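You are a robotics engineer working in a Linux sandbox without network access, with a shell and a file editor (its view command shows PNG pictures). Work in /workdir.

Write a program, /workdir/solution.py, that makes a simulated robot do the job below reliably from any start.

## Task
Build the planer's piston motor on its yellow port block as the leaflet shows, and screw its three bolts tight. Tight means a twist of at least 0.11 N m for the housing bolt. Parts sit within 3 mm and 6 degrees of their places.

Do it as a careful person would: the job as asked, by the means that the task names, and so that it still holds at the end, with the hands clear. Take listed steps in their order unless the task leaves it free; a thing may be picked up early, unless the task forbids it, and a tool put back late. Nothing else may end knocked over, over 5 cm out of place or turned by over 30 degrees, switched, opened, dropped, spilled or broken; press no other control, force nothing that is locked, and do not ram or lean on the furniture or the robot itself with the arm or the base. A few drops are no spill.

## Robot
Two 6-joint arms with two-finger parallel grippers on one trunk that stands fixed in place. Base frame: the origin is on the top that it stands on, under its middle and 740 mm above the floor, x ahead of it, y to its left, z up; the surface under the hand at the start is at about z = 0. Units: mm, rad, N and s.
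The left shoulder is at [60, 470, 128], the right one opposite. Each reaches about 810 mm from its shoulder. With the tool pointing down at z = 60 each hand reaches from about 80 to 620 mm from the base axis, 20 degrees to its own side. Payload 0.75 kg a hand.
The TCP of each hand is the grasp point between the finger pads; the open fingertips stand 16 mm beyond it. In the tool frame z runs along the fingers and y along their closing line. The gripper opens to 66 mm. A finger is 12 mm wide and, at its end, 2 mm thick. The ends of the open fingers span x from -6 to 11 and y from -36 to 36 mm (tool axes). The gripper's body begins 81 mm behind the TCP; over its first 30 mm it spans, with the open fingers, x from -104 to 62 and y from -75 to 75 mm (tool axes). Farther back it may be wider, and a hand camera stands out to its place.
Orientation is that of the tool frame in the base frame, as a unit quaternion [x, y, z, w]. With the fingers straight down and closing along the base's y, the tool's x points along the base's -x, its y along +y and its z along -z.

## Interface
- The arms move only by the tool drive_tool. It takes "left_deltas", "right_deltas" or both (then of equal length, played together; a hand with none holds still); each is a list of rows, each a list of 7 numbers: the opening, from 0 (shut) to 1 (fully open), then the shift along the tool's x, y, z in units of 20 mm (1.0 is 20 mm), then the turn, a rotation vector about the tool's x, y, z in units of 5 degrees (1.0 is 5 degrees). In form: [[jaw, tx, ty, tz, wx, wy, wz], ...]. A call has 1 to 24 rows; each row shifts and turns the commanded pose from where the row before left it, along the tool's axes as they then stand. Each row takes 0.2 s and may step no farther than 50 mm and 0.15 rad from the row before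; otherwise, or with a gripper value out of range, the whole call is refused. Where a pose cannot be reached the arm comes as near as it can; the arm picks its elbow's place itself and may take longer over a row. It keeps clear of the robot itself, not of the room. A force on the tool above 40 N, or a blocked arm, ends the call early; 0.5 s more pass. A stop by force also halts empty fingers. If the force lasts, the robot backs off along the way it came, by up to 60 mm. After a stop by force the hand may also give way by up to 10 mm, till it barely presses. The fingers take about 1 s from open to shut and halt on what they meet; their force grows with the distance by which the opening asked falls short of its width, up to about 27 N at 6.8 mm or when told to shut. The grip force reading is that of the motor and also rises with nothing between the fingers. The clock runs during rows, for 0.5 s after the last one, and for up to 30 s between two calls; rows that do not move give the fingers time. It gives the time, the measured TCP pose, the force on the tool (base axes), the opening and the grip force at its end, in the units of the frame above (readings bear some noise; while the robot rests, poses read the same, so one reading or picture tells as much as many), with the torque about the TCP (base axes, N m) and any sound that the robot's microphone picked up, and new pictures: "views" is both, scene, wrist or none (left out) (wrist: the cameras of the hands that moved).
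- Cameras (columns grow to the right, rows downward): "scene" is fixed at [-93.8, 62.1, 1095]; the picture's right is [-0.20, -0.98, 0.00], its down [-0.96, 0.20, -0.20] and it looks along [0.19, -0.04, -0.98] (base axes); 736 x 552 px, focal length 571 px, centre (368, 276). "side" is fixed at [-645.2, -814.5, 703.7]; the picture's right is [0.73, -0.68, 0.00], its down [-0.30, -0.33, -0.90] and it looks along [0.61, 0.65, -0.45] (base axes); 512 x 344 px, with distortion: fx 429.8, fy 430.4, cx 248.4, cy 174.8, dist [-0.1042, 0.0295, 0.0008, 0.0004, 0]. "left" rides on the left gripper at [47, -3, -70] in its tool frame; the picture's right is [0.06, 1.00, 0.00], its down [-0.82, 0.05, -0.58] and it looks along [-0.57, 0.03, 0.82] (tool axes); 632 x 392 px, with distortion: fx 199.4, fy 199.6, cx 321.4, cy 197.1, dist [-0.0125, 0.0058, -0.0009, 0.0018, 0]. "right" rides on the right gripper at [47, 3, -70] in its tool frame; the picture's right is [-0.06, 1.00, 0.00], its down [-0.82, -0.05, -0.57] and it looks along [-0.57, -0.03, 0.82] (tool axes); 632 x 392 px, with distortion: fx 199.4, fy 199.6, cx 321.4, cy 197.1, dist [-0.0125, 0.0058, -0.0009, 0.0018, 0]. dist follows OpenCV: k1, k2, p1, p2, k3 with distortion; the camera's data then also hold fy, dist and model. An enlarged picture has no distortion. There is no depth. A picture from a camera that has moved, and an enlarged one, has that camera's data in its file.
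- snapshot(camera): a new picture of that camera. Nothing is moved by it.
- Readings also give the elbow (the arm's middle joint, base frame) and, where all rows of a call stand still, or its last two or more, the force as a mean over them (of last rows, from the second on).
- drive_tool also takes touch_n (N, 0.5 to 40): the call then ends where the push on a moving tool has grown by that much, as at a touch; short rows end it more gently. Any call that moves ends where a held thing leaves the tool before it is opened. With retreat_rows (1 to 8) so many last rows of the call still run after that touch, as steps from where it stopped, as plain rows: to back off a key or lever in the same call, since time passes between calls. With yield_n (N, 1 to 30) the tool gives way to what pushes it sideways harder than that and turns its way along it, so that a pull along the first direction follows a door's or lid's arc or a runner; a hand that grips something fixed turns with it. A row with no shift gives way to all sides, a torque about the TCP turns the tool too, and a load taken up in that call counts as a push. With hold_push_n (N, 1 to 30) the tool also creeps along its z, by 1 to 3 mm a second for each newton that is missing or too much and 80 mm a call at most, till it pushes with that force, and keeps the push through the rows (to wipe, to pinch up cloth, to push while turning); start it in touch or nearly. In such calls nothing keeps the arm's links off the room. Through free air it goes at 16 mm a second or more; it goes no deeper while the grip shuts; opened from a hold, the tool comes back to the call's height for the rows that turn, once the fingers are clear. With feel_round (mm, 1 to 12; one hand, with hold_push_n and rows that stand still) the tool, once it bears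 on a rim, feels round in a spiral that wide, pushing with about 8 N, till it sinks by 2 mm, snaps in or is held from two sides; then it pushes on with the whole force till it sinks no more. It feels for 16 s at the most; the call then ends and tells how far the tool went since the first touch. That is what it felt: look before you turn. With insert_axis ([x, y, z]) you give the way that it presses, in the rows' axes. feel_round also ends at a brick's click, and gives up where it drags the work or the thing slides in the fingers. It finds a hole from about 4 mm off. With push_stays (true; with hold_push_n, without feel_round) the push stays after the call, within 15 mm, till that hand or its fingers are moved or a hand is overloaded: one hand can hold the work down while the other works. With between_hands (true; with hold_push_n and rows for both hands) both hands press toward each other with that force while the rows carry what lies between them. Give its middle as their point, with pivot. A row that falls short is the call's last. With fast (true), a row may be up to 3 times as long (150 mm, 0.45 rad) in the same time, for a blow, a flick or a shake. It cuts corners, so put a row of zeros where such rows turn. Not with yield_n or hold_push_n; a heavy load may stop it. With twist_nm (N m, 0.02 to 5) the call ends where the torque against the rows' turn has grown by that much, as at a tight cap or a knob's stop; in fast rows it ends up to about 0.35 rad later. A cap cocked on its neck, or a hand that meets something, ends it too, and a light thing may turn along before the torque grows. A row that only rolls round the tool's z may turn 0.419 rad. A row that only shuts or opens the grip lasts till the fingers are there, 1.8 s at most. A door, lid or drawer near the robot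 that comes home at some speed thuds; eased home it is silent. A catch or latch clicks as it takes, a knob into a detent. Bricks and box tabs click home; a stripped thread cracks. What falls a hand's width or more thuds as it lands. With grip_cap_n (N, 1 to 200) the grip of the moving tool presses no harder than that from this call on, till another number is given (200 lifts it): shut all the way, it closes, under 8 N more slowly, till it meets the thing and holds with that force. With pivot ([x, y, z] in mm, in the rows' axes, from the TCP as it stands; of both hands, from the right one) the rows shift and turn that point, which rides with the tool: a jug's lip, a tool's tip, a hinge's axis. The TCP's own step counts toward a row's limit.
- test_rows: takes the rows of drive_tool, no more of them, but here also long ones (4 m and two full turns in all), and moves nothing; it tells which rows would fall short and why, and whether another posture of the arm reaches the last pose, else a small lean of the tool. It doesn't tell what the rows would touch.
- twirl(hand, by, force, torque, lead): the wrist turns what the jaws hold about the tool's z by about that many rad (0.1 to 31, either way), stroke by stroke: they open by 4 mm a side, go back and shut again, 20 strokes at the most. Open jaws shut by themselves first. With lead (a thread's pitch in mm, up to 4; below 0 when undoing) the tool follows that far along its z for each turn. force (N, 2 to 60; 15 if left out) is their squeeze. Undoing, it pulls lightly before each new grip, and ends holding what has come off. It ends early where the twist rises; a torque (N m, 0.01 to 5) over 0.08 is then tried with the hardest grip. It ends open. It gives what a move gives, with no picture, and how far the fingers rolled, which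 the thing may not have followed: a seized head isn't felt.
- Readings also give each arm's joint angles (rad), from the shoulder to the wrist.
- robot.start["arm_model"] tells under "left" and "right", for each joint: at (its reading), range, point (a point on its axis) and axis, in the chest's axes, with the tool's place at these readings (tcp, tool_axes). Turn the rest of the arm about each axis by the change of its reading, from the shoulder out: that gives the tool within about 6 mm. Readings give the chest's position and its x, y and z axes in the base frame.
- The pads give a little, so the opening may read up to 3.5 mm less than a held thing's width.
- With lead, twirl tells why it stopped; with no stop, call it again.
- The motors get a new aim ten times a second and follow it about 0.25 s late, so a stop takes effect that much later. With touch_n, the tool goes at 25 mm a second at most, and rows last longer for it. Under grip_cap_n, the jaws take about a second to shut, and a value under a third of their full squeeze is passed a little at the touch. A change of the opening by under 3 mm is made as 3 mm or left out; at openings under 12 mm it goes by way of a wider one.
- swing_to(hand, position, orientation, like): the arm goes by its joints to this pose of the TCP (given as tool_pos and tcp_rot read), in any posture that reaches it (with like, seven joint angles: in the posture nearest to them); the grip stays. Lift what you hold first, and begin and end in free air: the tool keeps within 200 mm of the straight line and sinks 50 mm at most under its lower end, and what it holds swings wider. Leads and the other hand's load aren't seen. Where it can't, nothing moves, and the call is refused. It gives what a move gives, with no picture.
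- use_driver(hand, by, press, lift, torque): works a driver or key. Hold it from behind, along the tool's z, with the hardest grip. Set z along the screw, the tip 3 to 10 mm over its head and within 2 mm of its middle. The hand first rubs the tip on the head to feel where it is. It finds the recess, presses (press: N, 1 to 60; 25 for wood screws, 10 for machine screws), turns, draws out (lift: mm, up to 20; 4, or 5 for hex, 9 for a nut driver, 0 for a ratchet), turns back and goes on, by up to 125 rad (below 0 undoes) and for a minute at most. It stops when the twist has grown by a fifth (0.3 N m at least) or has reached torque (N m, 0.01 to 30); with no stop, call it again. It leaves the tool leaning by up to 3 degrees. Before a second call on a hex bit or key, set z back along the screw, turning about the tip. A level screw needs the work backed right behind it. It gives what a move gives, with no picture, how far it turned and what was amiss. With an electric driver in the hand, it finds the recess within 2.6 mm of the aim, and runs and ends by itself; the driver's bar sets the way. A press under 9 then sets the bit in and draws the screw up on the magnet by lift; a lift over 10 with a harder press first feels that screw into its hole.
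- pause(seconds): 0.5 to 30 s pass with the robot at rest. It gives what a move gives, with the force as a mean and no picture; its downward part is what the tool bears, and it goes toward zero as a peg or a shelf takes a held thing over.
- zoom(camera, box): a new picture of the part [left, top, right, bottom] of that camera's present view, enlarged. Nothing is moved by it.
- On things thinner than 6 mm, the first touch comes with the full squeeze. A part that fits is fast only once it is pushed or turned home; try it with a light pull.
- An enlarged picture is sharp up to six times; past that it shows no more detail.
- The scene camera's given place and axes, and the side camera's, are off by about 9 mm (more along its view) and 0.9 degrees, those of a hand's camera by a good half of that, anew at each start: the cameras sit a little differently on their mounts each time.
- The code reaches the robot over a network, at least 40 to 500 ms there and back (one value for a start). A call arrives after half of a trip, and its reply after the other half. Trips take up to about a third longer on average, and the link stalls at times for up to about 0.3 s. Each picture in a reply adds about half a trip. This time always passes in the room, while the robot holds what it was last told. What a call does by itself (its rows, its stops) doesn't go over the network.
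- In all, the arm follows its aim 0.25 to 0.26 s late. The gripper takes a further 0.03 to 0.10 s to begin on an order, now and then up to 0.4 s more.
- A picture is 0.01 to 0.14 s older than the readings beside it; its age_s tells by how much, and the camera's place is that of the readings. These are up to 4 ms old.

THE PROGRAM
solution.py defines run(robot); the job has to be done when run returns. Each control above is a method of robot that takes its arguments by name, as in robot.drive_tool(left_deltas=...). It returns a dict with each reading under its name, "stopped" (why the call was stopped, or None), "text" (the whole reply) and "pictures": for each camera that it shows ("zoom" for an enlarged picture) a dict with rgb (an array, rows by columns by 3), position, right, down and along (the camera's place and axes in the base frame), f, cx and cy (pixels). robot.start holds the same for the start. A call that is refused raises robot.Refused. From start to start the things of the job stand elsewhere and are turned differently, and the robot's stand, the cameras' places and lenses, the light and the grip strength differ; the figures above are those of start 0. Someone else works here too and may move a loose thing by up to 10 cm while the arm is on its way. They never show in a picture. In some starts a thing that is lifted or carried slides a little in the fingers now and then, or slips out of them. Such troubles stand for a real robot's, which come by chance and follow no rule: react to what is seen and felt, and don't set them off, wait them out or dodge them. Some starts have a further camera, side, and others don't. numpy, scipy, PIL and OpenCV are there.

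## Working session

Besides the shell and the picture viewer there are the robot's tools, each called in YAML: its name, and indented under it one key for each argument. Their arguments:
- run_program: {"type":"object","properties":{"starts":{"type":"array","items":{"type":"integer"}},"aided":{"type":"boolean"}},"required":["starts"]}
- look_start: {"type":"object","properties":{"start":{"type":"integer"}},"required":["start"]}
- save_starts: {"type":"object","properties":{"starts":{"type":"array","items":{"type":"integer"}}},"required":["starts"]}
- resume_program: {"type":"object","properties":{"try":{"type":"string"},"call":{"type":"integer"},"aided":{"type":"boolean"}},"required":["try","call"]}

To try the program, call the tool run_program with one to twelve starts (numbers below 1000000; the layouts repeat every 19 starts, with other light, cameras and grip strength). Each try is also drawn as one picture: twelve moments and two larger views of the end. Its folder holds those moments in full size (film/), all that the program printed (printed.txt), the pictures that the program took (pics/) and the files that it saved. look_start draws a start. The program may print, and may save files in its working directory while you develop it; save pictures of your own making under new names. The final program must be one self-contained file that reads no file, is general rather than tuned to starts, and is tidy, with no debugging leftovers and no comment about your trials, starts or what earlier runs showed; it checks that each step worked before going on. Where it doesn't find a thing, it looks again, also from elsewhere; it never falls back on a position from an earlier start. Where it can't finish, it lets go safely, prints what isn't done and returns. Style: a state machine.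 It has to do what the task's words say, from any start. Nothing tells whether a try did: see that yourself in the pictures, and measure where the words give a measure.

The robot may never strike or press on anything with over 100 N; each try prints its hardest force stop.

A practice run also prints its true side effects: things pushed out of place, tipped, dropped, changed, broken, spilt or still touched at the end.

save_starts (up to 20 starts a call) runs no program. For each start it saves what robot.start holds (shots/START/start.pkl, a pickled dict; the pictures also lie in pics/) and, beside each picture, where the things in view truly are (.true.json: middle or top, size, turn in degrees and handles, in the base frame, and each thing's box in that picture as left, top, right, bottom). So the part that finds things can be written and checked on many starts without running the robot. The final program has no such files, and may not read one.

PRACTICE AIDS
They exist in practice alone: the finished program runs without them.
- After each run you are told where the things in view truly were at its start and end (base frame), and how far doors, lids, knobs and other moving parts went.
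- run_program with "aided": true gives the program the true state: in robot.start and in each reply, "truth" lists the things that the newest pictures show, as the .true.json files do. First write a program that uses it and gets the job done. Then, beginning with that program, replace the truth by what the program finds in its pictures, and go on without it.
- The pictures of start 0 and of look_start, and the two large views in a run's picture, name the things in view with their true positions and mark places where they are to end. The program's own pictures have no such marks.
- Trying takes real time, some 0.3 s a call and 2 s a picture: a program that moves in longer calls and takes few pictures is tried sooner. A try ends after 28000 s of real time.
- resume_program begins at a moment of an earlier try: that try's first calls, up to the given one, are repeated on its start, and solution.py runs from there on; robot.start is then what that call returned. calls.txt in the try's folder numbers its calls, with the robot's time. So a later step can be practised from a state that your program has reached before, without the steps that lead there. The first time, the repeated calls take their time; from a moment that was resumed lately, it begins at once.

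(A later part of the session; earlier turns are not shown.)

View /workdir/pics/c1.png

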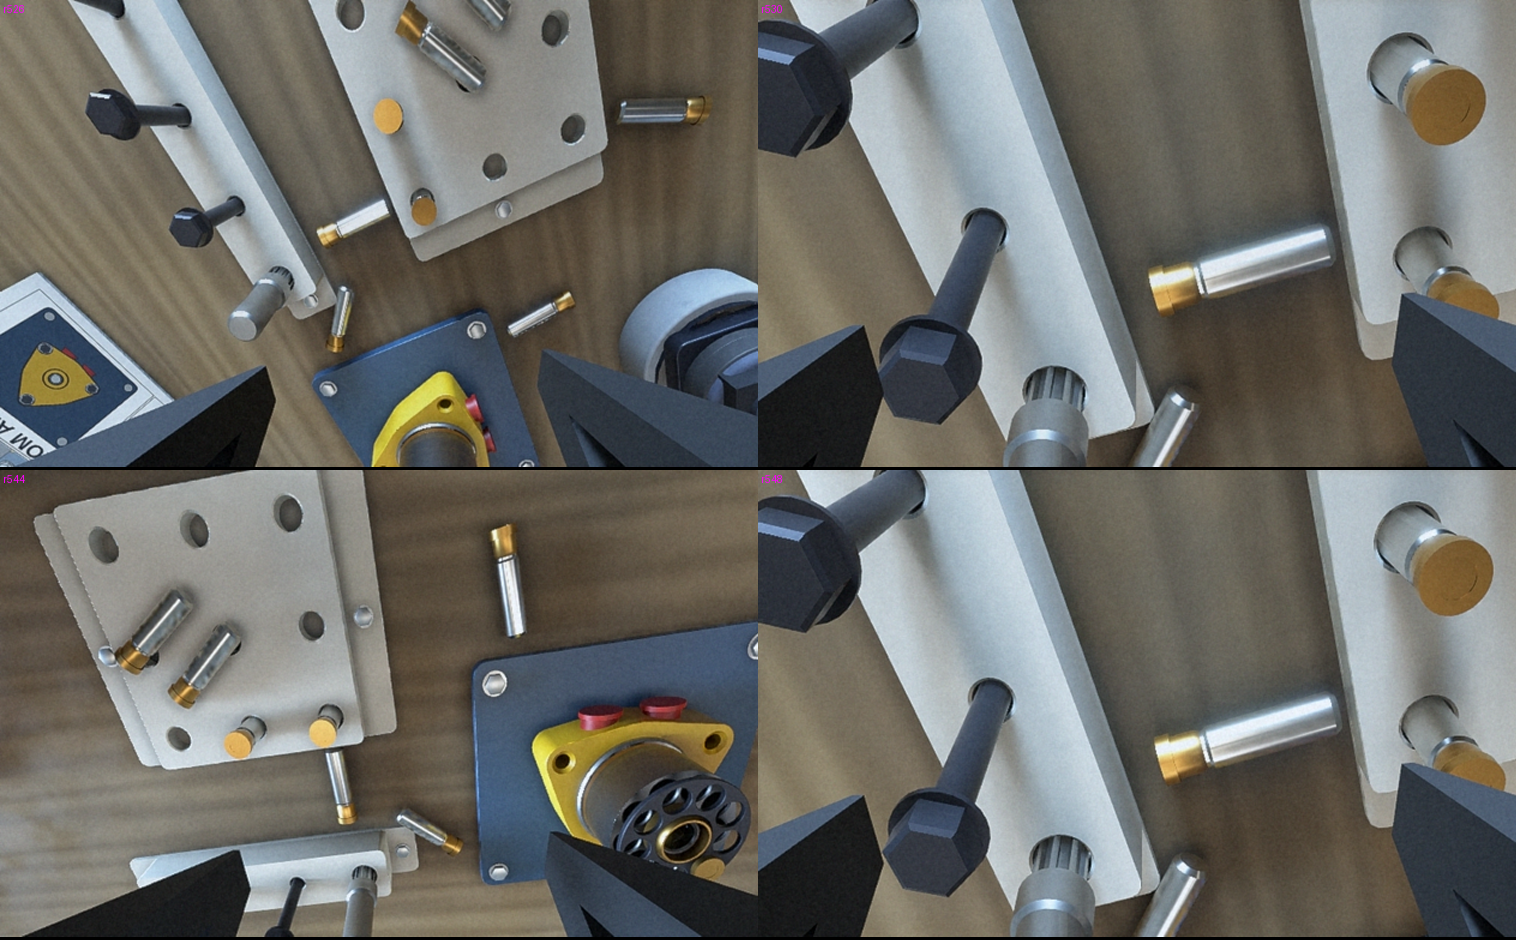

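```bash
cd /workdir && ls && wc -l src/* && cat build.sh && ls dev | head -100 && ls runs | tail -20
```

```text
__pycache__
build.sh
dev
pics
runs
shots
solution.py
src
start0
  122 src/00_head.py
  147 src/10_shapes.py
   70 src/15_parts.py
  252 src/20_vision.py
   33 src/25_fingers.py
   92 src/30_estimate.py
  303 src/40_arm.py
  211 src/50_sight.py
  262 src/60_hands.py
  154 src/70_fitting.py
  263 src/80_job.py
 1909 total
#!/bin/bash
# usage: build.sh final | build.sh [experiment.py ...]
cd /workdir
if [ "$1" = final ]; then cat src/*.py > solution.py; else cat src/*.py dev/harness.py "$@" > solution.py; fi
python3 -m py_compile solution.py && wc -l solution.py
012_start0.pkl
012_start3.pkl
a1.py
a2.py
a3.py
a4.py
a5.py
a6.py
a7.py
a8.py
a9.py
b1.py
b2.py
b3.py
b4.py
b5.py
b6.py
b7.py
b8.py
base0.py
c1.py
c10.py
c2.py
c3.py
c4.py
c5.py
c6.py
c7.py
c8.py
c9.py
d1.py
d2.py
d3.py
d4.py
d5.py
drop.py
e1.py
e10.py
e11.py
e12.py
e13.py
e14.py
e15.py
e2.py
e3.py
e4.py
e5.py
e6.py
e7.py
e8.py
e9.py
ed.py
f1.py
f2.py
f3.py
f4.py
f5.py
f6.py
f7.py
f8.py
f9.py
fallen.pkl
falls.py
g1.py
g2.py
g3.py
harness.py
helpers.py
k1.py
kin.py
lib.py
mkset.py
mkset2.py
n.sh
p1.py
p2.py
plot.py
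r.sh
roll.py
s1.py
scene0.npz
setup5.py
show.py
src_022
src_025
src_026
src_027
src_028
src_031
sum.py
t_drift.py
t_drift2.py
t_drift3.py
t_kin.py
t_survey.py
t_up.py
tri.pkl
xn.pkl
yaws.py
028_start6
028_start7
029_start0
029_start1
029_start2
030_start0
030_start1
030_start2
031_start0
031_start1
032_start0
032_start1
032_start2
033_start0
033_start1
033_start3
034_start0
035_start0
035_start1
035_start3
```

```bash
cd /workdir && cat src/00_head.py src/10_shapes.py src/15_parts.py
```

```text
"""Builds the piston motor on its port block and tightens the three housing bolts.

Every part is found and followed by fitting a model of its edges to the pictures. The hands are
steered joint by joint, with the joints' friction allowed for, until the held part is seen to stand
over its place. Units: mm, rad and N; poses are 4 x 4 matrices.
"""
import contextlib
import copy
import functools

import cv2
import numpy as np
from scipy.spatial.transform import Rotation

DEG = np.pi / 180
UP = np.array([0.0, 0.0, 1.0])
DOWN = np.diag([-1.0, 1.0, -1.0])
OPENING = 66.0
TIP = 18.15


class Trouble(Exception):
    """A step did not go as it should."""


class Lost(Trouble):
    """A thing is nowhere to be seen."""


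# ---------------------------------------------------------------------------------------- poses

def pose(position=(0, 0, 0), rotation=None):
    T = np.eye(4)
    T[:3, 3] = position
    if rotation is not None:
        T[:3, :3] = rotation
    return T


def rot(vector):
    return cv2.Rodrigues(np.asarray(vector, float))[0]


def rotvec(R):
    return Rotation.from_matrix(R).as_rotvec()


def upright(x=0.0, y=0.0, z=0.0, yaw=0.0):
    return pose((x, y, z), rot(UP * yaw))


def pointing_down(point, heading, lean=0.0):
    """A tool pose whose camera faces along `heading`. The fingers point down, and by `lean` ahead."""
    return pose(point, rot(UP * heading) @ DOWN @ rot([0, -lean, 0]))


def raised(T, height):
    return pose(UP * height) @ T


def inv(T):
    return pose(-T[:3, :3].T @ T[:3, 3], T[:3, :3].T)


def apply(T, points):
    return np.asarray(points, float) @ T[:3, :3].T + T[:3, 3]


def moved(T, twist):
    """T shifted by twist[:3] and turned about its own origin by twist[3:], both in outer axes."""
    return pose(T[:3, 3] + twist[:3], rot(twist[3:]) @ T[:3, :3])


def twist_between(A, B):
    """The twist that takes pose A to pose B."""
    return np.r_[B[:3, 3] - A[:3, 3], rotvec(B[:3, :3] @ A[:3, :3].T)]


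def spread(T, sigmas):
    """The covariance, in outer axes, of a twist with these spreads along and about T's own axes."""
    axes = np.kron(np.eye(2), T[:3, :3])
    return axes @ np.diag(np.square(sigmas)) @ axes.T


def carried(lever):
    """The matrix that refers a twist to a point `lever` away from its origin."""
    matrix = np.eye(6)
    matrix[:3, 3:] = np.cross(np.eye(3), lever).T
    return matrix


def yaw_of(T):
    return np.arctan2(T[1, 0] - T[0, 1], T[0, 0] + T[1, 1])


def tilt_of(T):
    return np.arccos(np.clip(T[2, 2], -1, 1))


def slant_of(grip):
    """By how much the foot of a held part points ahead of the fingers."""
    return np.arctan2(grip[0, 2], -grip[2, 2])


def is_fallen(T):
    return tilt_of(T) > 35 * DEG


def distance_across(a, b):
    """The distance between two points as seen from above."""
    return np.hypot(a[0] - b[0], a[1] - b[1])


def wrap(angle, period=2 * np.pi):
    return (angle + period / 2) % period - period / 2


def ring(radius, count, phase=0.0):
    angles = phase + 2 * np.pi * np.arange(count) / count
    return np.c_[radius * np.cos(angles), radius * np.sin(angles)]


# --------------------------------------------------------------------------------------- shapes

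def outline(discs, grow, spacing=1.0):
    """Evenly spaced points and outward normals on the convex hull of discs (x, y, radius)."""
    normals = ring(1.0, 720, 0.001)
    owner = np.argmax(normals @ discs[:, :2].T + discs[:, 2], axis=1)
    rim = discs[owner, :2] + normals * (discs[owner, 2:] + grow)
    rim, normals = np.r_[rim, rim[:1]], np.r_[normals, normals[:1]]
    along = np.r_[0, np.cumsum(np.linalg.norm(np.diff(rim, axis=0), axis=1))]
    count = max(12, int(along[-1] / spacing))
    stations = (np.arange(count) + 0.5) * along[-1] / count
    both = np.array([np.interp(stations, along, column) for column in np.c_[rim, normals].T]).T
    return both[:, :2], both[:, 2:]


def radii_between(profile, z0, z1):
    """The radii of a profile [(radius, z), ...] at the two ends of a slab, or None outside it."""
    for (ra, za), (rb, zb) in zip(profile, profile[1:]):
        if za <= z0 and z1 <= zb and zb > za:
            return [ra + (rb - ra) * (z - za) / (zb - za) for z in (z0, z1)]
    return None


class Solid:
    """An upright solid with round holes.

    Its cross-section is the convex hull of `discs`, grown by the radius that `profile` gives for
    each height. `holes` is a list of (centres, profile). Profiles run from the bottom up; a third
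    entry False in a profile's point marks an edge that is too faint to be looked for.
    """

    def __init__(self, profile, holes=(), discs=((0, 0, 0),), spacing=1.0):
        self.discs = np.array(discs, float)
        self.profile = [point[:2] for point in profile]
        self.rims = [(self.discs, point[0], point[1], 1) for point in profile if point[2:] != (False,)]
        bores = []
        for centres, bore in holes:
            centres = np.array(centres, float).reshape(-1, 2)
            bores.append((centres, [point[:2] for point in bore]))
            self.rims += [(np.array([[x, y, 0]]), point[0], point[1], -1)
                          for point in bore if point[2:] != (False,) for x, y in centres]
        self.spacing, self.top = spacing, self.profile[-1][1]
        self.faces = ring(1.0, 48)
        self.support = (self.faces @ self.discs[:, :2].T + self.discs[:, 2]).max(axis=1)
        levels = sorted({z for _, z in self.profile} | {z for _, bore in bores for _, z in bore})
        self.slabs = []
        for z0, z1 in zip(levels, levels[1:]):
            outer = radii_between(self.profile, z0, z1)
            inner = [(centres, radii_between(bore, z0, z1)) for centres, bore in bores]
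            if outer is not None:
                self.slabs.append((z0, z1, outer, [hole for hole in inner if hole[1] is not None]))

    def edges(self):
        """Points on the solid's rims, with the rims' directions there."""
        points, tangents = [np.zeros((0, 3))], [np.zeros((0, 3))]
        for discs, grow, z, _ in self.rims:
            rim, normals = outline(discs, grow, self.spacing)
            points.append(np.c_[rim, np.full(len(rim), z)])
            tangents.append(np.c_[-normals[:, 1], normals[:, 0], np.zeros(len(rim))])
        return np.vstack(points), np.vstack(tangents)

    def skin(self):
        """A few points all over the outside."""
        return np.array([(x, y, z) for grow, z in self.profile for x, y in outline(self.discs, grow, 12)[0]])

    def limbs(self, eye):
        """Points on the lines where a round solid's sides turn away from the eye."""
        points, tangents = [np.zeros((0, 3))], [np.zeros((0, 3))]
        centre = self.discs[0, :2]
        offset = eye[:2] - centre
        reach, bearing = np.hypot(*offset), np.arctan2(offset[1], offset[0])
        for (ra, za), (rb, zb) in zip(self.profile, self.profile[1:]):
            if len(self.discs) == 1 and ra == rb and zb - za > 2.5 and reach > 1.2 * ra:
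                heights = np.arange(za + 0.5, zb - 0.4, self.spacing)
                for angle in bearing + np.arccos(ra / reach) * np.array([-1, 1]):
                    points.append(np.c_[np.tile(centre + ring(ra, 1, angle)[0], (len(heights), 1)), heights])
                    tangents.append(np.tile(UP, (len(heights), 1)))
        return np.vstack(points), np.vstack(tangents)

    def gaps(self, points):
        """How far points lie outside the solid's widest outline."""
        return (points[:, :2] @ self.faces.T - self.support).max(axis=1) - max(radius for radius, _ in self.profile)

    def hides(self, points, eye, slack):
        """Which points the solid hides from the eye; it counts as thinner all round by `slack`."""
        hidden = np.zeros(len(points), bool)
        rays = eye - points
        rise = np.where(np.abs(rays[:, 2]) < 1e-6, 1e-6, rays[:, 2])
        for z0, z1, outer, holes in self.slabs:
            t = np.clip((np.array([[z0 + 0.02], [z1 - 0.02]]) - points[:, 2]) / rise, 0, 1)
            index = np.flatnonzero((t[0] != t[1]) & ~hidden)
            ends = points[index] + t[:, index, None] * rays[index]
            share = (ends[..., 2] - z0) / (z1 - z0)
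            crossed = self._crosses(ends[..., :2], outer[0] + (outer[1] - outer[0]) * share - slack)
            for centres, (ra, rb) in holes:
                gaps = np.linalg.norm(ends[:, :, None, :2] - centres, axis=3)
                crossed &= ~(gaps < (ra + (rb - ra) * share + slack)[..., None]).all(axis=0).any(axis=1)
            hidden[index[crossed]] = True
        return hidden

    def _crosses(self, ends, radii):
        if len(self.discs) == 1:
            a, step = ends[0] - self.discs[0, :2], ends[1] - ends[0]
            s = np.clip(-(a * step).sum(axis=1) / ((step ** 2).sum(axis=1) + 1e-9), 0, 1)
            return np.any([np.linalg.norm(a + u[:, None] * step, axis=1) < radii[0] + u * (radii[1] - radii[0])
                           for u in (s, 0 * s, 0 * s + 1)], axis=0)
        a, b = ends @ self.faces.T - self.support - radii[..., None]
        s = a / np.where(a == b, 1e-9, a - b)
        enter = np.where(a > 0, np.where(b > 0, 2, s), 0).max(axis=1)
        leave = np.where((b > 0) & (a <= 0), s, 1).min(axis=1)
        return enter < leave


class Shape:
    """A rigid thing made of solids. It looks the same after a turn by `period` about its z.

    `lines` lists further edges, each as a row of points.
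    """

    def __init__(self, name, solids, period=0.0, lines=()):
        self.name, self.solids, self.period = name, solids, period
        edges = [solid.edges() for solid in solids]
        for line in lines:
            steps = np.gradient(line, axis=0)
            edges.append((line, steps / np.linalg.norm(steps, axis=1, keepdims=True)))
        self.points, self.tangents = map(np.vstack, zip(*edges))
        self.skin = np.vstack([solid.skin() for solid in solids])
        self.height = max(solid.top for solid in solids)
        self.middle = UP * self.height / 2
        self.radius = np.hypot(*self.points[:, :2].T).max()

    def box(self, T, margin):
        """Points that enclose the shape at the pose T."""
        return apply(T, [(x, y, z) for x, y in ring(self.radius + margin, 12) for z in (0, self.height)])

    def bottom(self, T):
        """The height of the shape's lowest point at the pose T."""
        return apply(T, self.skin)[:, 2].min()

    def contours(self, eye):
        parts = [(self.points, self.tangents)] + [solid.limbs(eye) for solid in self.solids]
        return map(np.vstack, zip(*parts))

    def hides(self, points, eye, slack):
        return np.any([solid.hides(points, eye, slack) for solid in self.solids], axis=0)


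AXIS = (0, 0)
LUGS = ring(47, 3)
BORES = ring(21.5, 9)
FLANGE = [(x, y, 10) for x, y in LUGS] + [(0, 0, 40)]
WASHERS = [(x, y) for x in (-63, 63) for y in (-73, 73)]
PINS = [(-24, 0), (24, 0)]
BLOCK = Shape("port block", [
    Solid([(0, 0), (0, 10)], discs=[(x, y, 8) for x in (-67, 67) for y in (-77, 77)], spacing=2),
    *[Solid([(6.85, 10, False), (6.85, 11.3)], discs=[(x, y, 0)]) for x, y in WASHERS],
    Solid([(0, 10), (0, 44)], [(LUGS, [(4.1, 20, False), (4.1, 41.8), (6.4, 44)])], FLANGE),
    Solid([(32, 44), (32, 46.8), (30.8, 48)]),
    Solid([(10, 48), (10, 57.5), (8.5, 59)], [(AXIS, [(5.4, 48, False), (5.4, 57.5), (6.85, 59)])]),
    *[Solid([(2, 48), (2, 51, False), (0.5, 53, False)], discs=[(x, y, 0)], spacing=0.7) for x, y in PINS],
], 2 * np.pi)
VALVE = Shape("valve plate", [Solid([(29.5, 0), (29.5, 4.65, False), (29.15, 5)], [
    (AXIS, [(10.35, 0), (10.35, 3.8), (11.55, 5)]), (PINS, [(2.65, 0), (2.65, 3.8), (3.85, 5)])])], np.pi,
    [np.c_[ring(radius, 136, phase)[:35], np.full(35, 5)] for radius in (19, 23.9) for phase in (45 * DEG, 225 * DEG)])
BARREL = Shape("cylinder barrel", [
    Solid([(30, 0), (30, 39.8, False), (29.8, 40)], [(BORES, [(6.2, 5, False), (6.2, 39.2), (7, 40)])]),
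    Solid([(10, 40), (10, 47.1), (9.1, 48)], [(AXIS, [(7.3, 40, False), (7.3, 47), (8.3, 48)])])], 40 * DEG)
GUIDE = Shape("ball guide", [Solid([(14.5, 0), (14.5, 7.6), (14.1, 8), (12.55, 8), (12.3, 11, False), (11.2, 14)],
                                   [(AXIS, [(11.3, 0, False), (10.35, 1), (10.35, 14)])], spacing=0.6)])
RETAINER = Shape("piston retainer", [Solid([(30, 0), (30, 3.65, False), (29.65, 4)], [
    (AXIS, [(13, 0), (13, 4)]), (BORES, [(6.57, 0), (6.57, 4)])])], 40 * DEG)
PISTON = Shape("piston", [Solid([(4.4, 0), (5.95, 1.6), (5.95, 34.6), (5.2, 35.4), (5.2, 36.3, False), (5.9, 39, False),
                                 (5.9, 45, False), (7, 45), (7, 49)], spacing=0.5)])
ROTOR = Shape("retainer with its pistons", RETAINER.solids + [
    Solid([(7, 4), (7, 8)], discs=[(x, y, 0)], spacing=0.8) for x, y in BORES], 40 * DEG)
SHAFT = Shape("drive shaft", [Solid([(5, 0), (5, 15, False), (5.8, 15, False), (5.8, 22, False), (7.2, 24, False),
                                     (7.2, 46.5, False), (9.5, 46.5), (9.5, 60), (8, 61.5), (8, 105.5), (6.5, 107)],
                                    spacing=0.6)])
THRUST = Shape("thrust plate", [Solid([(29.5, 0), (29.5, 4.65, False), (29.15, 5)],
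                                      [(AXIS, [(9.95, 0), (9.95, 3.8), (11.15, 5)])])])
HOUSING = Shape("motor housing", [
    Solid([(36.4, 0), (36.4, 72, False)]),
    *[Solid([(10, 0), (10, 72, False)], discs=[(x, y, 0)]) for x, y in LUGS],
    Solid([(0, 72), (0, 79.8, False), (-0.2, 80)], [(LUGS, [(4.5, 72, False), (4.5, 78.8), (5.8, 80)])], FLANGE),
    Solid([(15.1, 80), (15.1, 98)], [(AXIS, [(8.8, 80, False), (8.8, 98)])])], 120 * DEG)
HEXAGON = np.c_[ring(1, 6, 30 * DEG), np.zeros(6)]
BOLT = Shape("housing bolt", [
    Solid([(2.8, 0, False), (3.9, 2.7), (3.9, 88.5, False), (8.5, 88.5), (8.5, 90.5)], spacing=0.6),
    Solid([(0, 90.5), (0, 98.7)], discs=7.5 * HEXAGON, spacing=0.5),
    Solid([(0, 98.7, False), (0, 100)], discs=6.55 * HEXAGON, spacing=0.5),
], 60 * DEG, [np.linspace(corner + 91 * UP, corner + 98.3 * UP, 14) for corner in 7.5 * HEXAGON])

TRAY_HOLES = [(x, y) for x in (-46, 0, 46) for y in (-46, 0, 46)]
TRAY = Shape("piston tray", [
    Solid([(0, 0, False), (0, 4)], discs=[(x, y, 5) for x in (-58, 58) for y in (-78, 78)], spacing=2),
    Solid([(0, 4, False), (0, 18.3)], [(TRAY_HOLES, [(7.4, 4, False), (7.4, 18.3)])],
          [(x, y, 4) for x in (-59, 59) for y in (-59, 59)], spacing=1.5)], np.pi)
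SHAFT_HOLE = (0, 69)
BOLT_HOLES = [(0, 23), (0, -23), (0, -69)]
STAND = Shape("bolt stand", [
    Solid([(0, 0, False), (0, 4)], discs=[(x, y, 5) for x in (-13, 13) for y in (-100, 100)], spacing=1.5),
    Solid([(0, 4, False), (0, 34)], [(SHAFT_HOLE, [(8.2, 4, False), (8.2, 34)]), (BOLT_HOLES, [(5.1, 4, False), (5.1, 34)])],
          [(x, y, 4) for x in (-14, 14) for y in (-81, 81)], spacing=1.5)], 2 * np.pi)
RAIL_TOP = 13.0
RAIL = Shape("plate rail", [Solid([(0, 0, False), (0, RAIL_TOP)], spacing=3,
                                  discs=[(x, y, 1) for x in (-125, 125) for y in (-16, 16)])], np.pi)
DISCS = {BARREL: 40, RETAINER: 4, VALVE: 5, THRUST: 5}
RODS = (PISTON, SHAFT, BOLT)
# How a fallen rod stands out from what it lies on. First the contrast that says nothing either way, then
# stretches of the rod: from and to, offsets on it and beside it, and weights for being warmer and lighter.
TINTS = {PISTON: (0.28, [(39, 48, 4, 10, (1, 0)), (4, 33, 2.5, 9, (-0.6, 0))]),
         SHAFT: (0.0, [(3, 21, 3, 7.5, (-0.3, 0)), (63, 104, 5.5, 10.5, (-0.4, 0))]),
         BOLT: (0.42, [(21, 86, 2, 6.5, (0, -0.3)), (92, 99, 6, 10, (0, -0.5))])}
WEIGHTS = {BARREL: 3.5, HOUSING: 3.0, SHAFT: 1.3, VALVE: 0.9, THRUST: 0.9}
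# The tilts, in degrees, at which a lost part is looked for. A rod lies flat at the last one.
TILTS = {PISTON: [0, 89], SHAFT: [0, 70, 90], BOLT: [0, 70, 87], VALVE: [0, 20], RETAINER: [0, 20], THRUST: [0, 20],
         GUIDE: [0, 25], BARREL: [0, 15], HOUSING: [0, 10]}
```

```bash
cd /workdir && cat src/20_vision.py src/25_fingers.py src/30_estimate.py
```

```text
# --------------------------------------------------------------------------------------- vision

class View:
    """A picture without distortion. `mask` marks the pixels to ignore, such as those of the fingers."""

    def __init__(self, picture):
        self.rgb = picture["rgb"]
        self.f = picture["f"]
        self.centre = np.array([picture["cx"], picture["cy"]]) - 0.5
        axes = np.array([picture["right"], picture["down"], picture["along"]], float).T
        self.given = pose(picture["position"], Rotation.from_matrix(axes).as_matrix())
        self.image = cv2.GaussianBlur(32 * np.sqrt(self.rgb.astype(np.float32) + 16), (0, 0), 0.8)
        self.lightness = 2 * np.log(np.median(self.image[::8, ::8, 1]))
        self.mask = np.zeros(self.rgb.shape[:2], np.uint8)

    def project(self, points):
        """Pixels of points given in the camera's frame."""
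        return self.f * points[..., :2] / np.maximum(points[..., 2:], 1.0) + self.centre

    def shows(self, pixels, border=3):
        height, width = self.mask.shape
        u, v = np.round(pixels).astype(int).T
        inside = (u >= border) & (u < width - border) & (v >= border) & (v < height - border)
        inside[inside] = self.mask[v[inside], u[inside]] == 0
        return inside

    def sample(self, image, pixels):
        u, v = (np.ascontiguousarray(pixels[..., i], np.float32) for i in (0, 1))
        return cv2.remap(image, u, v, cv2.INTER_LINEAR, borderMode=cv2.BORDER_REPLICATE)

    def tints(self, pixels):
        """How much warmer than wood the colour is, and how much lighter than most of the picture."""
        red, green, blue = np.moveaxis(2 * np.log(self.sample(self.image, pixels)), -1, 0)
        return np.dstack([np.clip(red - blue - 0.35, -0.3, 0.55), np.clip(green - self.lightness, -0.8, 0.1)])

    def normals(self, points, tangents):
        """Pixels of edge points, and the edges' normals in the picture."""
        pixels = self.project(points)
        step = self.project(points + 0.01 * tangents) - pixels
        step /= np.linalg.norm(step, axis=1, keepdims=True) + 1e-12
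        return pixels, np.c_[step[:, 1], -step[:, 0]]

    def crossings(self, pixels, normals, reach):
        """Offsets and strengths (0 to 1) of the picture's edges that cross the given normals."""
        offsets = np.arange(-reach - 2, reach + 3, dtype=float)
        along = np.c_[-normals[:, 1], normals[:, 0]]
        line = pixels[:, None] + offsets[:, None] * normals[:, None]
        left, middle, right = (self.sample(self.image, line + k * along[:, None]) for k in (-1.2, 0, 1.2))
        smooth = (left + middle + right) / 3
        slope = np.linalg.norm(smooth[:, 2:] - smooth[:, :-2], axis=2) / 2
        askew = np.linalg.norm(right - left, axis=2)[:, 2:-2] / 2.4
        before, here, after = slope[:, :-2], slope[:, 1:-1], slope[:, 2:]
        peak = (here > before) & (here >= after)
        shift = np.where(peak, 0.5 * (before - after) / np.minimum(before - 2 * here + after, -1e-6), 0)
        clear = np.maximum(here - 1.5 * askew, 0)
        return offsets[2:-2] + shift, np.where(peak, clear ** 2 / (clear ** 2 + 12.0 ** 2), 0)


def visible_edges(view, shape, T, others=()):
    """The shape's edge points that the view shows, with their directions, in the camera's frame.

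    T is its pose in that frame. `others` lists what may hide it, as (shape, pose less T's position).
    """
    points, tangents = shape.contours(inv(T)[:3, 3])
    points, tangents = apply(T, points), tangents @ T[:3, :3].T
    keep = np.flatnonzero((points[:, 2] > 10) & view.shows(view.project(points)))
    screens = [(screen, pose(T[:3, 3]) @ place, -1.0) for screen, place in others]
    for screen, place, slack in screens + [(shape, T, 0.12)]:
        back = inv(place)
        keep = keep[~screen.hides(apply(back, points[keep]), back[:3, 3], slack)]
    return points[keep], tangents[keep]


class Fit:
    """A pose in the camera's frame, and what the picture tells of it.

    `support` (0 to 1) is how well the picture bears it out at `count` edge points; `merit` is that
    less a toll for straying from where it was expected.
    """

    def __init__(self, T, count=0, support=0.0, merit=0.0, information=np.zeros((6, 6))):
        self.T, self.count, self.support, self.merit, self.information = T, count, support, merit, information


def pixel_jacobian(view, points, normals, origin):
    """How edge points move along their normals under a twist about `origin`."""
    scale = view.f / points[:, 2:]
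    pull = scale * np.c_[normals, -(normals * points[:, :2]).sum(axis=1) / points[:, 2]]
    return np.c_[pull, np.cross(points - origin, pull)]


def fit_edges(view, shape, T, prior, doubt, others, blur):
    """Refines a pose T whose edges may be off by `blur` pixels. `doubt` is the prior's covariance."""
    stiffness = np.linalg.inv(doubt)
    for stage, sigma in enumerate([s for s in (8, 5, 3, 2, 1.4) if s <= blur] + [1.0, 0.8]):
        if stage % 2 == 0:
            points, tangents = visible_edges(view, shape, T, others)
            if len(points) < 12:
                return Fit(prior)
            local, local_tangents = apply(inv(T), points), tangents @ T[:3, :3]
        anchors, normals = view.normals(apply(T, local), local_tangents @ T[:3, :3].T)
        offsets, strengths = view.crossings(anchors, normals, int(2.5 * sigma + 2))
        for _ in range(6):
            points = apply(T, local)
            gaps = offsets - ((view.project(points) - anchors) * normals).sum(axis=1)[:, None]
            votes = strengths * np.exp(-0.5 * (gaps / sigma) ** 2)
            total = votes.sum(axis=1)
            pulls = (votes * gaps).sum(axis=1) / (total + 1e-9)
            weights = total / (total + 0.25) / (6 * sigma ** 2)
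            J = pixel_jacobian(view, points, normals, T[:3, 3])
            information = J.T @ (J * weights[:, None])
            T = moved(T, np.linalg.solve(information + stiffness,
                                         J.T @ (weights * pulls) + stiffness @ twist_between(T, prior)))
    support, stray = votes.max(axis=1).mean(), twist_between(prior, T)
    return Fit(T, len(points), support, support - 0.004 * stray @ stiffness @ stray, information)


def shift_search(view, points, tangents, reach):
    """The turn about the camera, by up to `reach` pixels, that lays edge points best on the picture's edges."""
    pixels, normals = view.normals(points, tangents)
    scale = min(1.0, 24 / reach)
    reach = int(np.ceil(reach * scale))
    field = edge_field(cv2.resize(view.image, None, fx=scale, fy=scale, interpolation=cv2.INTER_AREA))
    field = cv2.copyMakeBorder(field, *[reach + 1] * 4, cv2.BORDER_CONSTANT, value=0)
    u, v = np.round((pixels + 0.5) * scale - 0.5).astype(int).T + 1
    template = np.zeros((np.ptp(v) + 1, np.ptp(u) + 1, 2), np.float32)
    np.add.at(template, (v - v.min(), u - u.min()), doubled(normals))
    window = field[v.min():v.max() + 2 * reach + 1, u.min():u.max() + 2 * reach + 1]
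    shift = (np.array(cv2.minMaxLoc(cv2.matchTemplate(window, template, cv2.TM_CCORR))[3]) - reach) / scale
    middle = pixels.mean(axis=0) - view.centre
    a, b = (np.r_[p, view.f] / np.linalg.norm(np.r_[p, view.f]) for p in (middle, middle + shift))
    return rot(np.cross(a, b))


def locate(view, shape, prior, doubt, others=()):
    """Fits a shape that is expected at `prior`, searching as widely as the covariance `doubt` asks."""
    points, tangents = visible_edges(view, shape, prior, others)
    if len(points) < 12:
        return Fit(prior)
    J = pixel_jacobian(view, points, view.normals(points, tangents)[1], prior[:3, 3])
    blur = np.sqrt(((J @ doubt) * J).sum(axis=1).max())
    axis = prior[:3, 2]
    swing = min(2 * np.sqrt(axis @ doubt[3:, 3:] @ axis), shape.period / 2)
    count = int(swing * shape.radius / 3 + 0.5)
    fits = []
    for yaw in np.arange(-count, count + 1) * swing / (count + 0.5):
        T = prior @ upright(yaw=yaw)
        fits.append(fit_edges(view, shape, T, prior, doubt, others, min(blur + 1, 3)))
        points, tangents = visible_edges(view, shape, T, others)
        if blur > 3 and len(points) >= 12:
            turn = shift_search(view, points, tangents, 2.5 * blur)
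            T = pose(turn @ T[:3, 3], (turn if blur > 25 else np.eye(3)) @ T[:3, :3])
            fits.append(fit_edges(view, shape, T, prior, doubt, others, 2 + blur / 4))
    return max(fits, key=lambda fit: fit.merit)


def tint_pattern(shape, eye):
    """Points on a rod and beside it, as seen from the eye, with weights for their tints."""
    side, points, weights = np.cross(UP, eye) / np.hypot(*eye[:2]), [], []
    for z0, z1, on, beside, tint in TINTS[shape][1]:
        for offsets, sign in (([on, 0.6 * on], 1), ([beside, beside + 2], -1)):
            patch = [UP * z + side * y for z in np.arange(z0, z1, 2) for y in np.r_[offsets, np.negative(offsets)]]
            points += patch
            weights += [np.multiply(tint, sign / len(patch))] * len(patch)
    return np.array(points), np.array(weights)


def tint_merit(view, shape, T):
    """What the colours say for (above 0) or against a rod that is seen from the side at T."""
    points, weights = tint_pattern(shape, inv(T)[:3, 3])
    pixels = view.project(apply(T, points))
    return (weights * view.tints(pixels[None])[0])[view.shows(pixels)].sum() - TINTS[shape][0]


def doubled(directions):
    """Directions as vectors at twice their angle, so that opposite ones are alike."""
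    x, y = directions[..., 0], directions[..., 1]
    return np.stack([x * x - y * y, 2 * x * y], axis=-1)


def edge_field(image, soften=1.0):
    """Each pixel's edge direction as a doubled vector, of length near 1 on a clear edge."""
    slopes = np.stack([cv2.Sobel(image, cv2.CV_32F, 1, 0), cv2.Sobel(image, cv2.CV_32F, 0, 1)], axis=-1) / 8
    field = doubled(slopes).sum(axis=2) / ((slopes ** 2).sum(axis=(2, 3)) + 14.0 ** 2)[..., None]
    return cv2.GaussianBlur(field.astype(np.float32), (0, 0), soften)


def attitudes(shape, floors, tilts, step):
    """Poses of a shape that rests on a floor with its middle over the origin, `step` mm apart at its ends."""
    poses = []
    for tilt in tilts:
        lever = max(shape.height * np.sin(tilt), shape.radius) / 2 if tilt else shape.radius
        for yaw in np.arange(0, (2 * np.pi if tilt else shape.period) + 1e-6, step / lever):
            T = pose(rotation=rot(UP * yaw) @ rot([0, tilt, 0])) @ pose(-shape.middle)
            poses += [raised(T, floor - shape.bottom(T)) for floor in floors]
    return poses


def flattened(shape, T, eye):
    """What a shape should look like from the eye, cast onto the nearest of a few levels.

    Gives points there, each with the weights for its edge's doubled direction and for its tints.
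    """
    local = apply(inv(T), eye)
    points, tangents = shape.contours(local)
    shown = ~shape.hides(points, local, 0.12)
    points, tangents = apply(T, points[shown]), tangents[shown] @ T[:3, :3].T
    tangents = tangents - (eye - points) / (eye - points)[:, 2:] * tangents[:, 2:]
    lengths = np.linalg.norm(tangents, axis=1, keepdims=True) + 1e-9
    weights = np.c_[-doubled(tangents / lengths) * np.minimum(lengths, 1), np.zeros((len(points), 2))]
    weights /= np.sqrt(np.minimum(lengths, 1).sum())
    if shape in RODS:
        patch, tints = tint_pattern(shape, local)
        points, weights = np.r_[points, apply(T, patch)], np.r_[weights, np.c_[0 * tints, 12 * tints]]
    rays = (eye - points) / (eye - points)[:, 2:]
    return np.round(points + rays * (np.round(points[:, 2:] / 6) * 6 - points[:, 2:]), 3), weights


def plan_search(view, camera, shape, floors, tilts, area, count):
    """The `count` places in an area (x0, y0, x1, y1) where a shape matches the picture best, as (score, pose)."""
    cell = np.clip(max(shape.radius, shape.height / 2) / 28, 1.0, 2.5)
    eye = camera[:3, 3] - np.array([area[0] + area[2], area[1] + area[3], 0]) / 2
    margin = int((max(shape.radius, shape.height / 2 * any(tilts)) + 16) / cell)
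    xs, ys = (area[i] + cell * np.arange(-margin, int((area[i + 2] - area[i]) / cell) + margin + 1) for i in (0, 1))
    grid = np.stack(np.meshgrid(xs, ys), axis=-1)
    image = cv2.GaussianBlur(view.image, (0, 0), max(0.3, 0.4 * cell * view.f / np.linalg.norm(eye)))

    @functools.lru_cache(None)
    def field(z):
        pixels = view.project(apply(inv(camera), np.dstack([grid, np.full(grid.shape[:2], z)])))
        shown = view.shows(pixels.reshape(-1, 2)).reshape(*grid.shape[:2], 1)
        return np.dstack([edge_field(view.sample(image, pixels)), view.tints(pixels)]) * shown

    poses = attitudes(shape, floors, tilts, 2 * cell)
    height, width = len(ys) - 2 * margin, len(xs) - 2 * margin
    best, owner = np.full((height, width), -1.0), 0
    for index, T in enumerate(poses):
        points, weights = flattened(shape, T, eye)
        cells, score = np.clip(np.round(points[:, :2] / cell).astype(int) + margin, 0, 2 * margin), 0
        for z in np.unique(points[:, 2]):
            u, v = cells[points[:, 2] == z].T
            template = np.zeros((np.ptp(v) + 1, np.ptp(u) + 1, 4), np.float32)
            np.add.at(template, (v - v.min(), u - u.min()), weights[points[:, 2] == z])
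            window = field(z)[v.min():v.max() + height, u.min():u.max() + width]
            score = score + cv2.matchTemplate(window, template, cv2.TM_CCORR)
        best, owner = np.maximum(best, score), np.where(score > best, index, owner)
    places = []
    for _ in range(count):
        v, u = np.unravel_index(best.argmax(), best.shape)
        places.append((best[v, u], pose((xs[u + margin], ys[v + margin], 0)) @ poses[owner[v, u]]))
        cv2.circle(best, (int(u), int(v)), int(15 / cell), -1.0, -1)
    return places


class Fingers:
    """The edges of a gripper's two fingers at one opening, in the tool frame."""

    period, radius = 0.0, 40.0
    NEAR, FAR, OUTER = np.array([[0.194, 0.105, -1], [-0.353, 0.098, -1], [0.198, 0.453, -1]])

    def __init__(self, width):
        near, far = np.array([7.8, width / 2 - 0.05, TIP]), np.array([-2.25, width / 2 - 0.05, TIP])
        outer = near + [0, 1.55, 0]
        lines = [(near, far, 24), (near, outer, 3), (near, near + 45 * self.NEAR, 30),
                 (far, far + 45 * self.FAR, 45), (outer, outer + 45 * self.OUTER, 45)]
        points = np.vstack([np.linspace(a, b, 2 * count + 1)[1::2] for a, b, count in lines])
        tangents = np.vstack([np.tile((b - a) / np.linalg.norm(b - a), (count, 1)) for a, b, count in lines])
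        knuckle, root = outer + 58 * self.OUTER, far + 78 * self.FAR
        cover = np.array([far, near, outer, knuckle, knuckle + [0, 90, 0], root + [0, 90, 0], root])
        mirror = np.array([1, -1, 1])
        self.points, self.tangents = np.r_[points, points * mirror], np.r_[tangents, tangents * mirror]
        self.covers = [cover, cover * mirror]

    def contours(self, eye):
        return self.points, self.tangents

    def hides(self, points, eye, slack):
        return np.zeros(len(points), bool)

    def mask(self, view, mount):
        """Marks the fingers in a view from the camera at `mount`."""
        for cover in self.covers:
            corners = np.round(view.project(apply(inv(mount), cover))).astype(np.int32)
            cv2.fillPoly(view.mask, [corners], 1)
            cv2.polylines(view.mask, [corners], True, 1, int(3 + view.f / 60))


# ------------------------------------------------------------------------------------- estimate

class Thing:
    """A part or a fixture. It rests at `place`, maybe in a `rack`, or is carried by the arm `holder`."""

    def __init__(self, shape, rack=None):
        self.shape, self.rack, self.place, self.holder = shape, rack, None, None

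    @property
    def pose(self):
        return self.holder.tool() @ self.holder.grip if self.holder else self.place

    def nudge(self, twist):
        self.place = moved(self.place, twist)

    def source(self):
        """The member whose unknowns set the thing's pose, and how the pose changes with them."""
        if self.holder:
            return self.holder, self.holder.riding(self.holder.grip)[1]
        return self, np.eye(6)

    @property
    def middle(self):
        return apply(self.pose, self.shape.middle)

    def corners(self, margin=0.0):
        return self.shape.box(self.pose, margin)


class SceneCamera:
    name = "scene"

    def __init__(self, robot, estimate):
        self.lens = View(robot.start["pictures"]["scene"])
        self.pose = self.lens.given
        estimate.reset(self, spread(self.pose, [7, 7, 14, 0.012, 0.012, 0.012]))

    def nudge(self, twist):
        self.pose = moved(self.pose, twist)

    def as_camera(self):
        """The camera's pose, and how that changes with its six unknowns."""
        return self.pose, np.eye(6)


class Estimate:
    """A Kalman filter over six unknowns of each member: a pose, or an arm's joint offsets."""

    def __init__(self):
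        self.members, self.P = [], np.zeros((0, 0))

    def span(self, member):
        if member not in self.members:
            self.members.append(member)
            self.P = np.pad(self.P, (0, 6))
        first = 6 * self.members.index(member)
        return slice(first, first + 6)

    def loosen(self, member, covariance):
        span = self.span(member)
        self.P[span, span] += covariance

    def reset(self, member, covariance):
        span = self.span(member)
        self.P[span], self.P[:, span] = 0, 0
        self.P[span, span] = covariance

    def sighting(self, eye, thing):
        """The pose in which a camera should see a thing, its covariance and its derivative."""
        camera, camera_jacobian = eye.as_camera()
        axes = np.kron(np.eye(2), camera[:3, :3].T)
        H = np.zeros((6, len(self.P)))
        member, jacobian = thing.source()
        H[:, self.span(member)] = axes @ jacobian
        H[:, self.span(eye)] = -axes @ carried(thing.pose[:3, 3] - camera[:3, 3]) @ camera_jacobian
        T = inv(camera) @ thing.pose
        distance = np.linalg.norm(T[:3, 3])
        noise = np.diag(np.r_[[0.0007 * distance] * 3, [0.15 / thing.shape.radius] * 3] ** 2)
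        noise[:3, :3] += 0.003 ** 2 * np.outer(T[:3, 3], T[:3, 3])
        return T, H @ self.P @ H.T + noise, H

    def update(self, eye, thing, fit):
        T, doubt, H = self.sighting(eye, thing)
        stiffness = np.linalg.inv(doubt)
        gain = self.P @ H.T @ stiffness
        self.P = self.P - gain @ (doubt - np.linalg.inv(stiffness + fit.information)) @ gain.T
        self.P = (self.P + self.P.T) / 2
        for member, step in zip(self.members, (gain @ twist_between(T, fit.T)).reshape(-1, 6)):
            member.nudge(step)
            self.loosen(member, np.diag((0.03 * step) ** 2))
```

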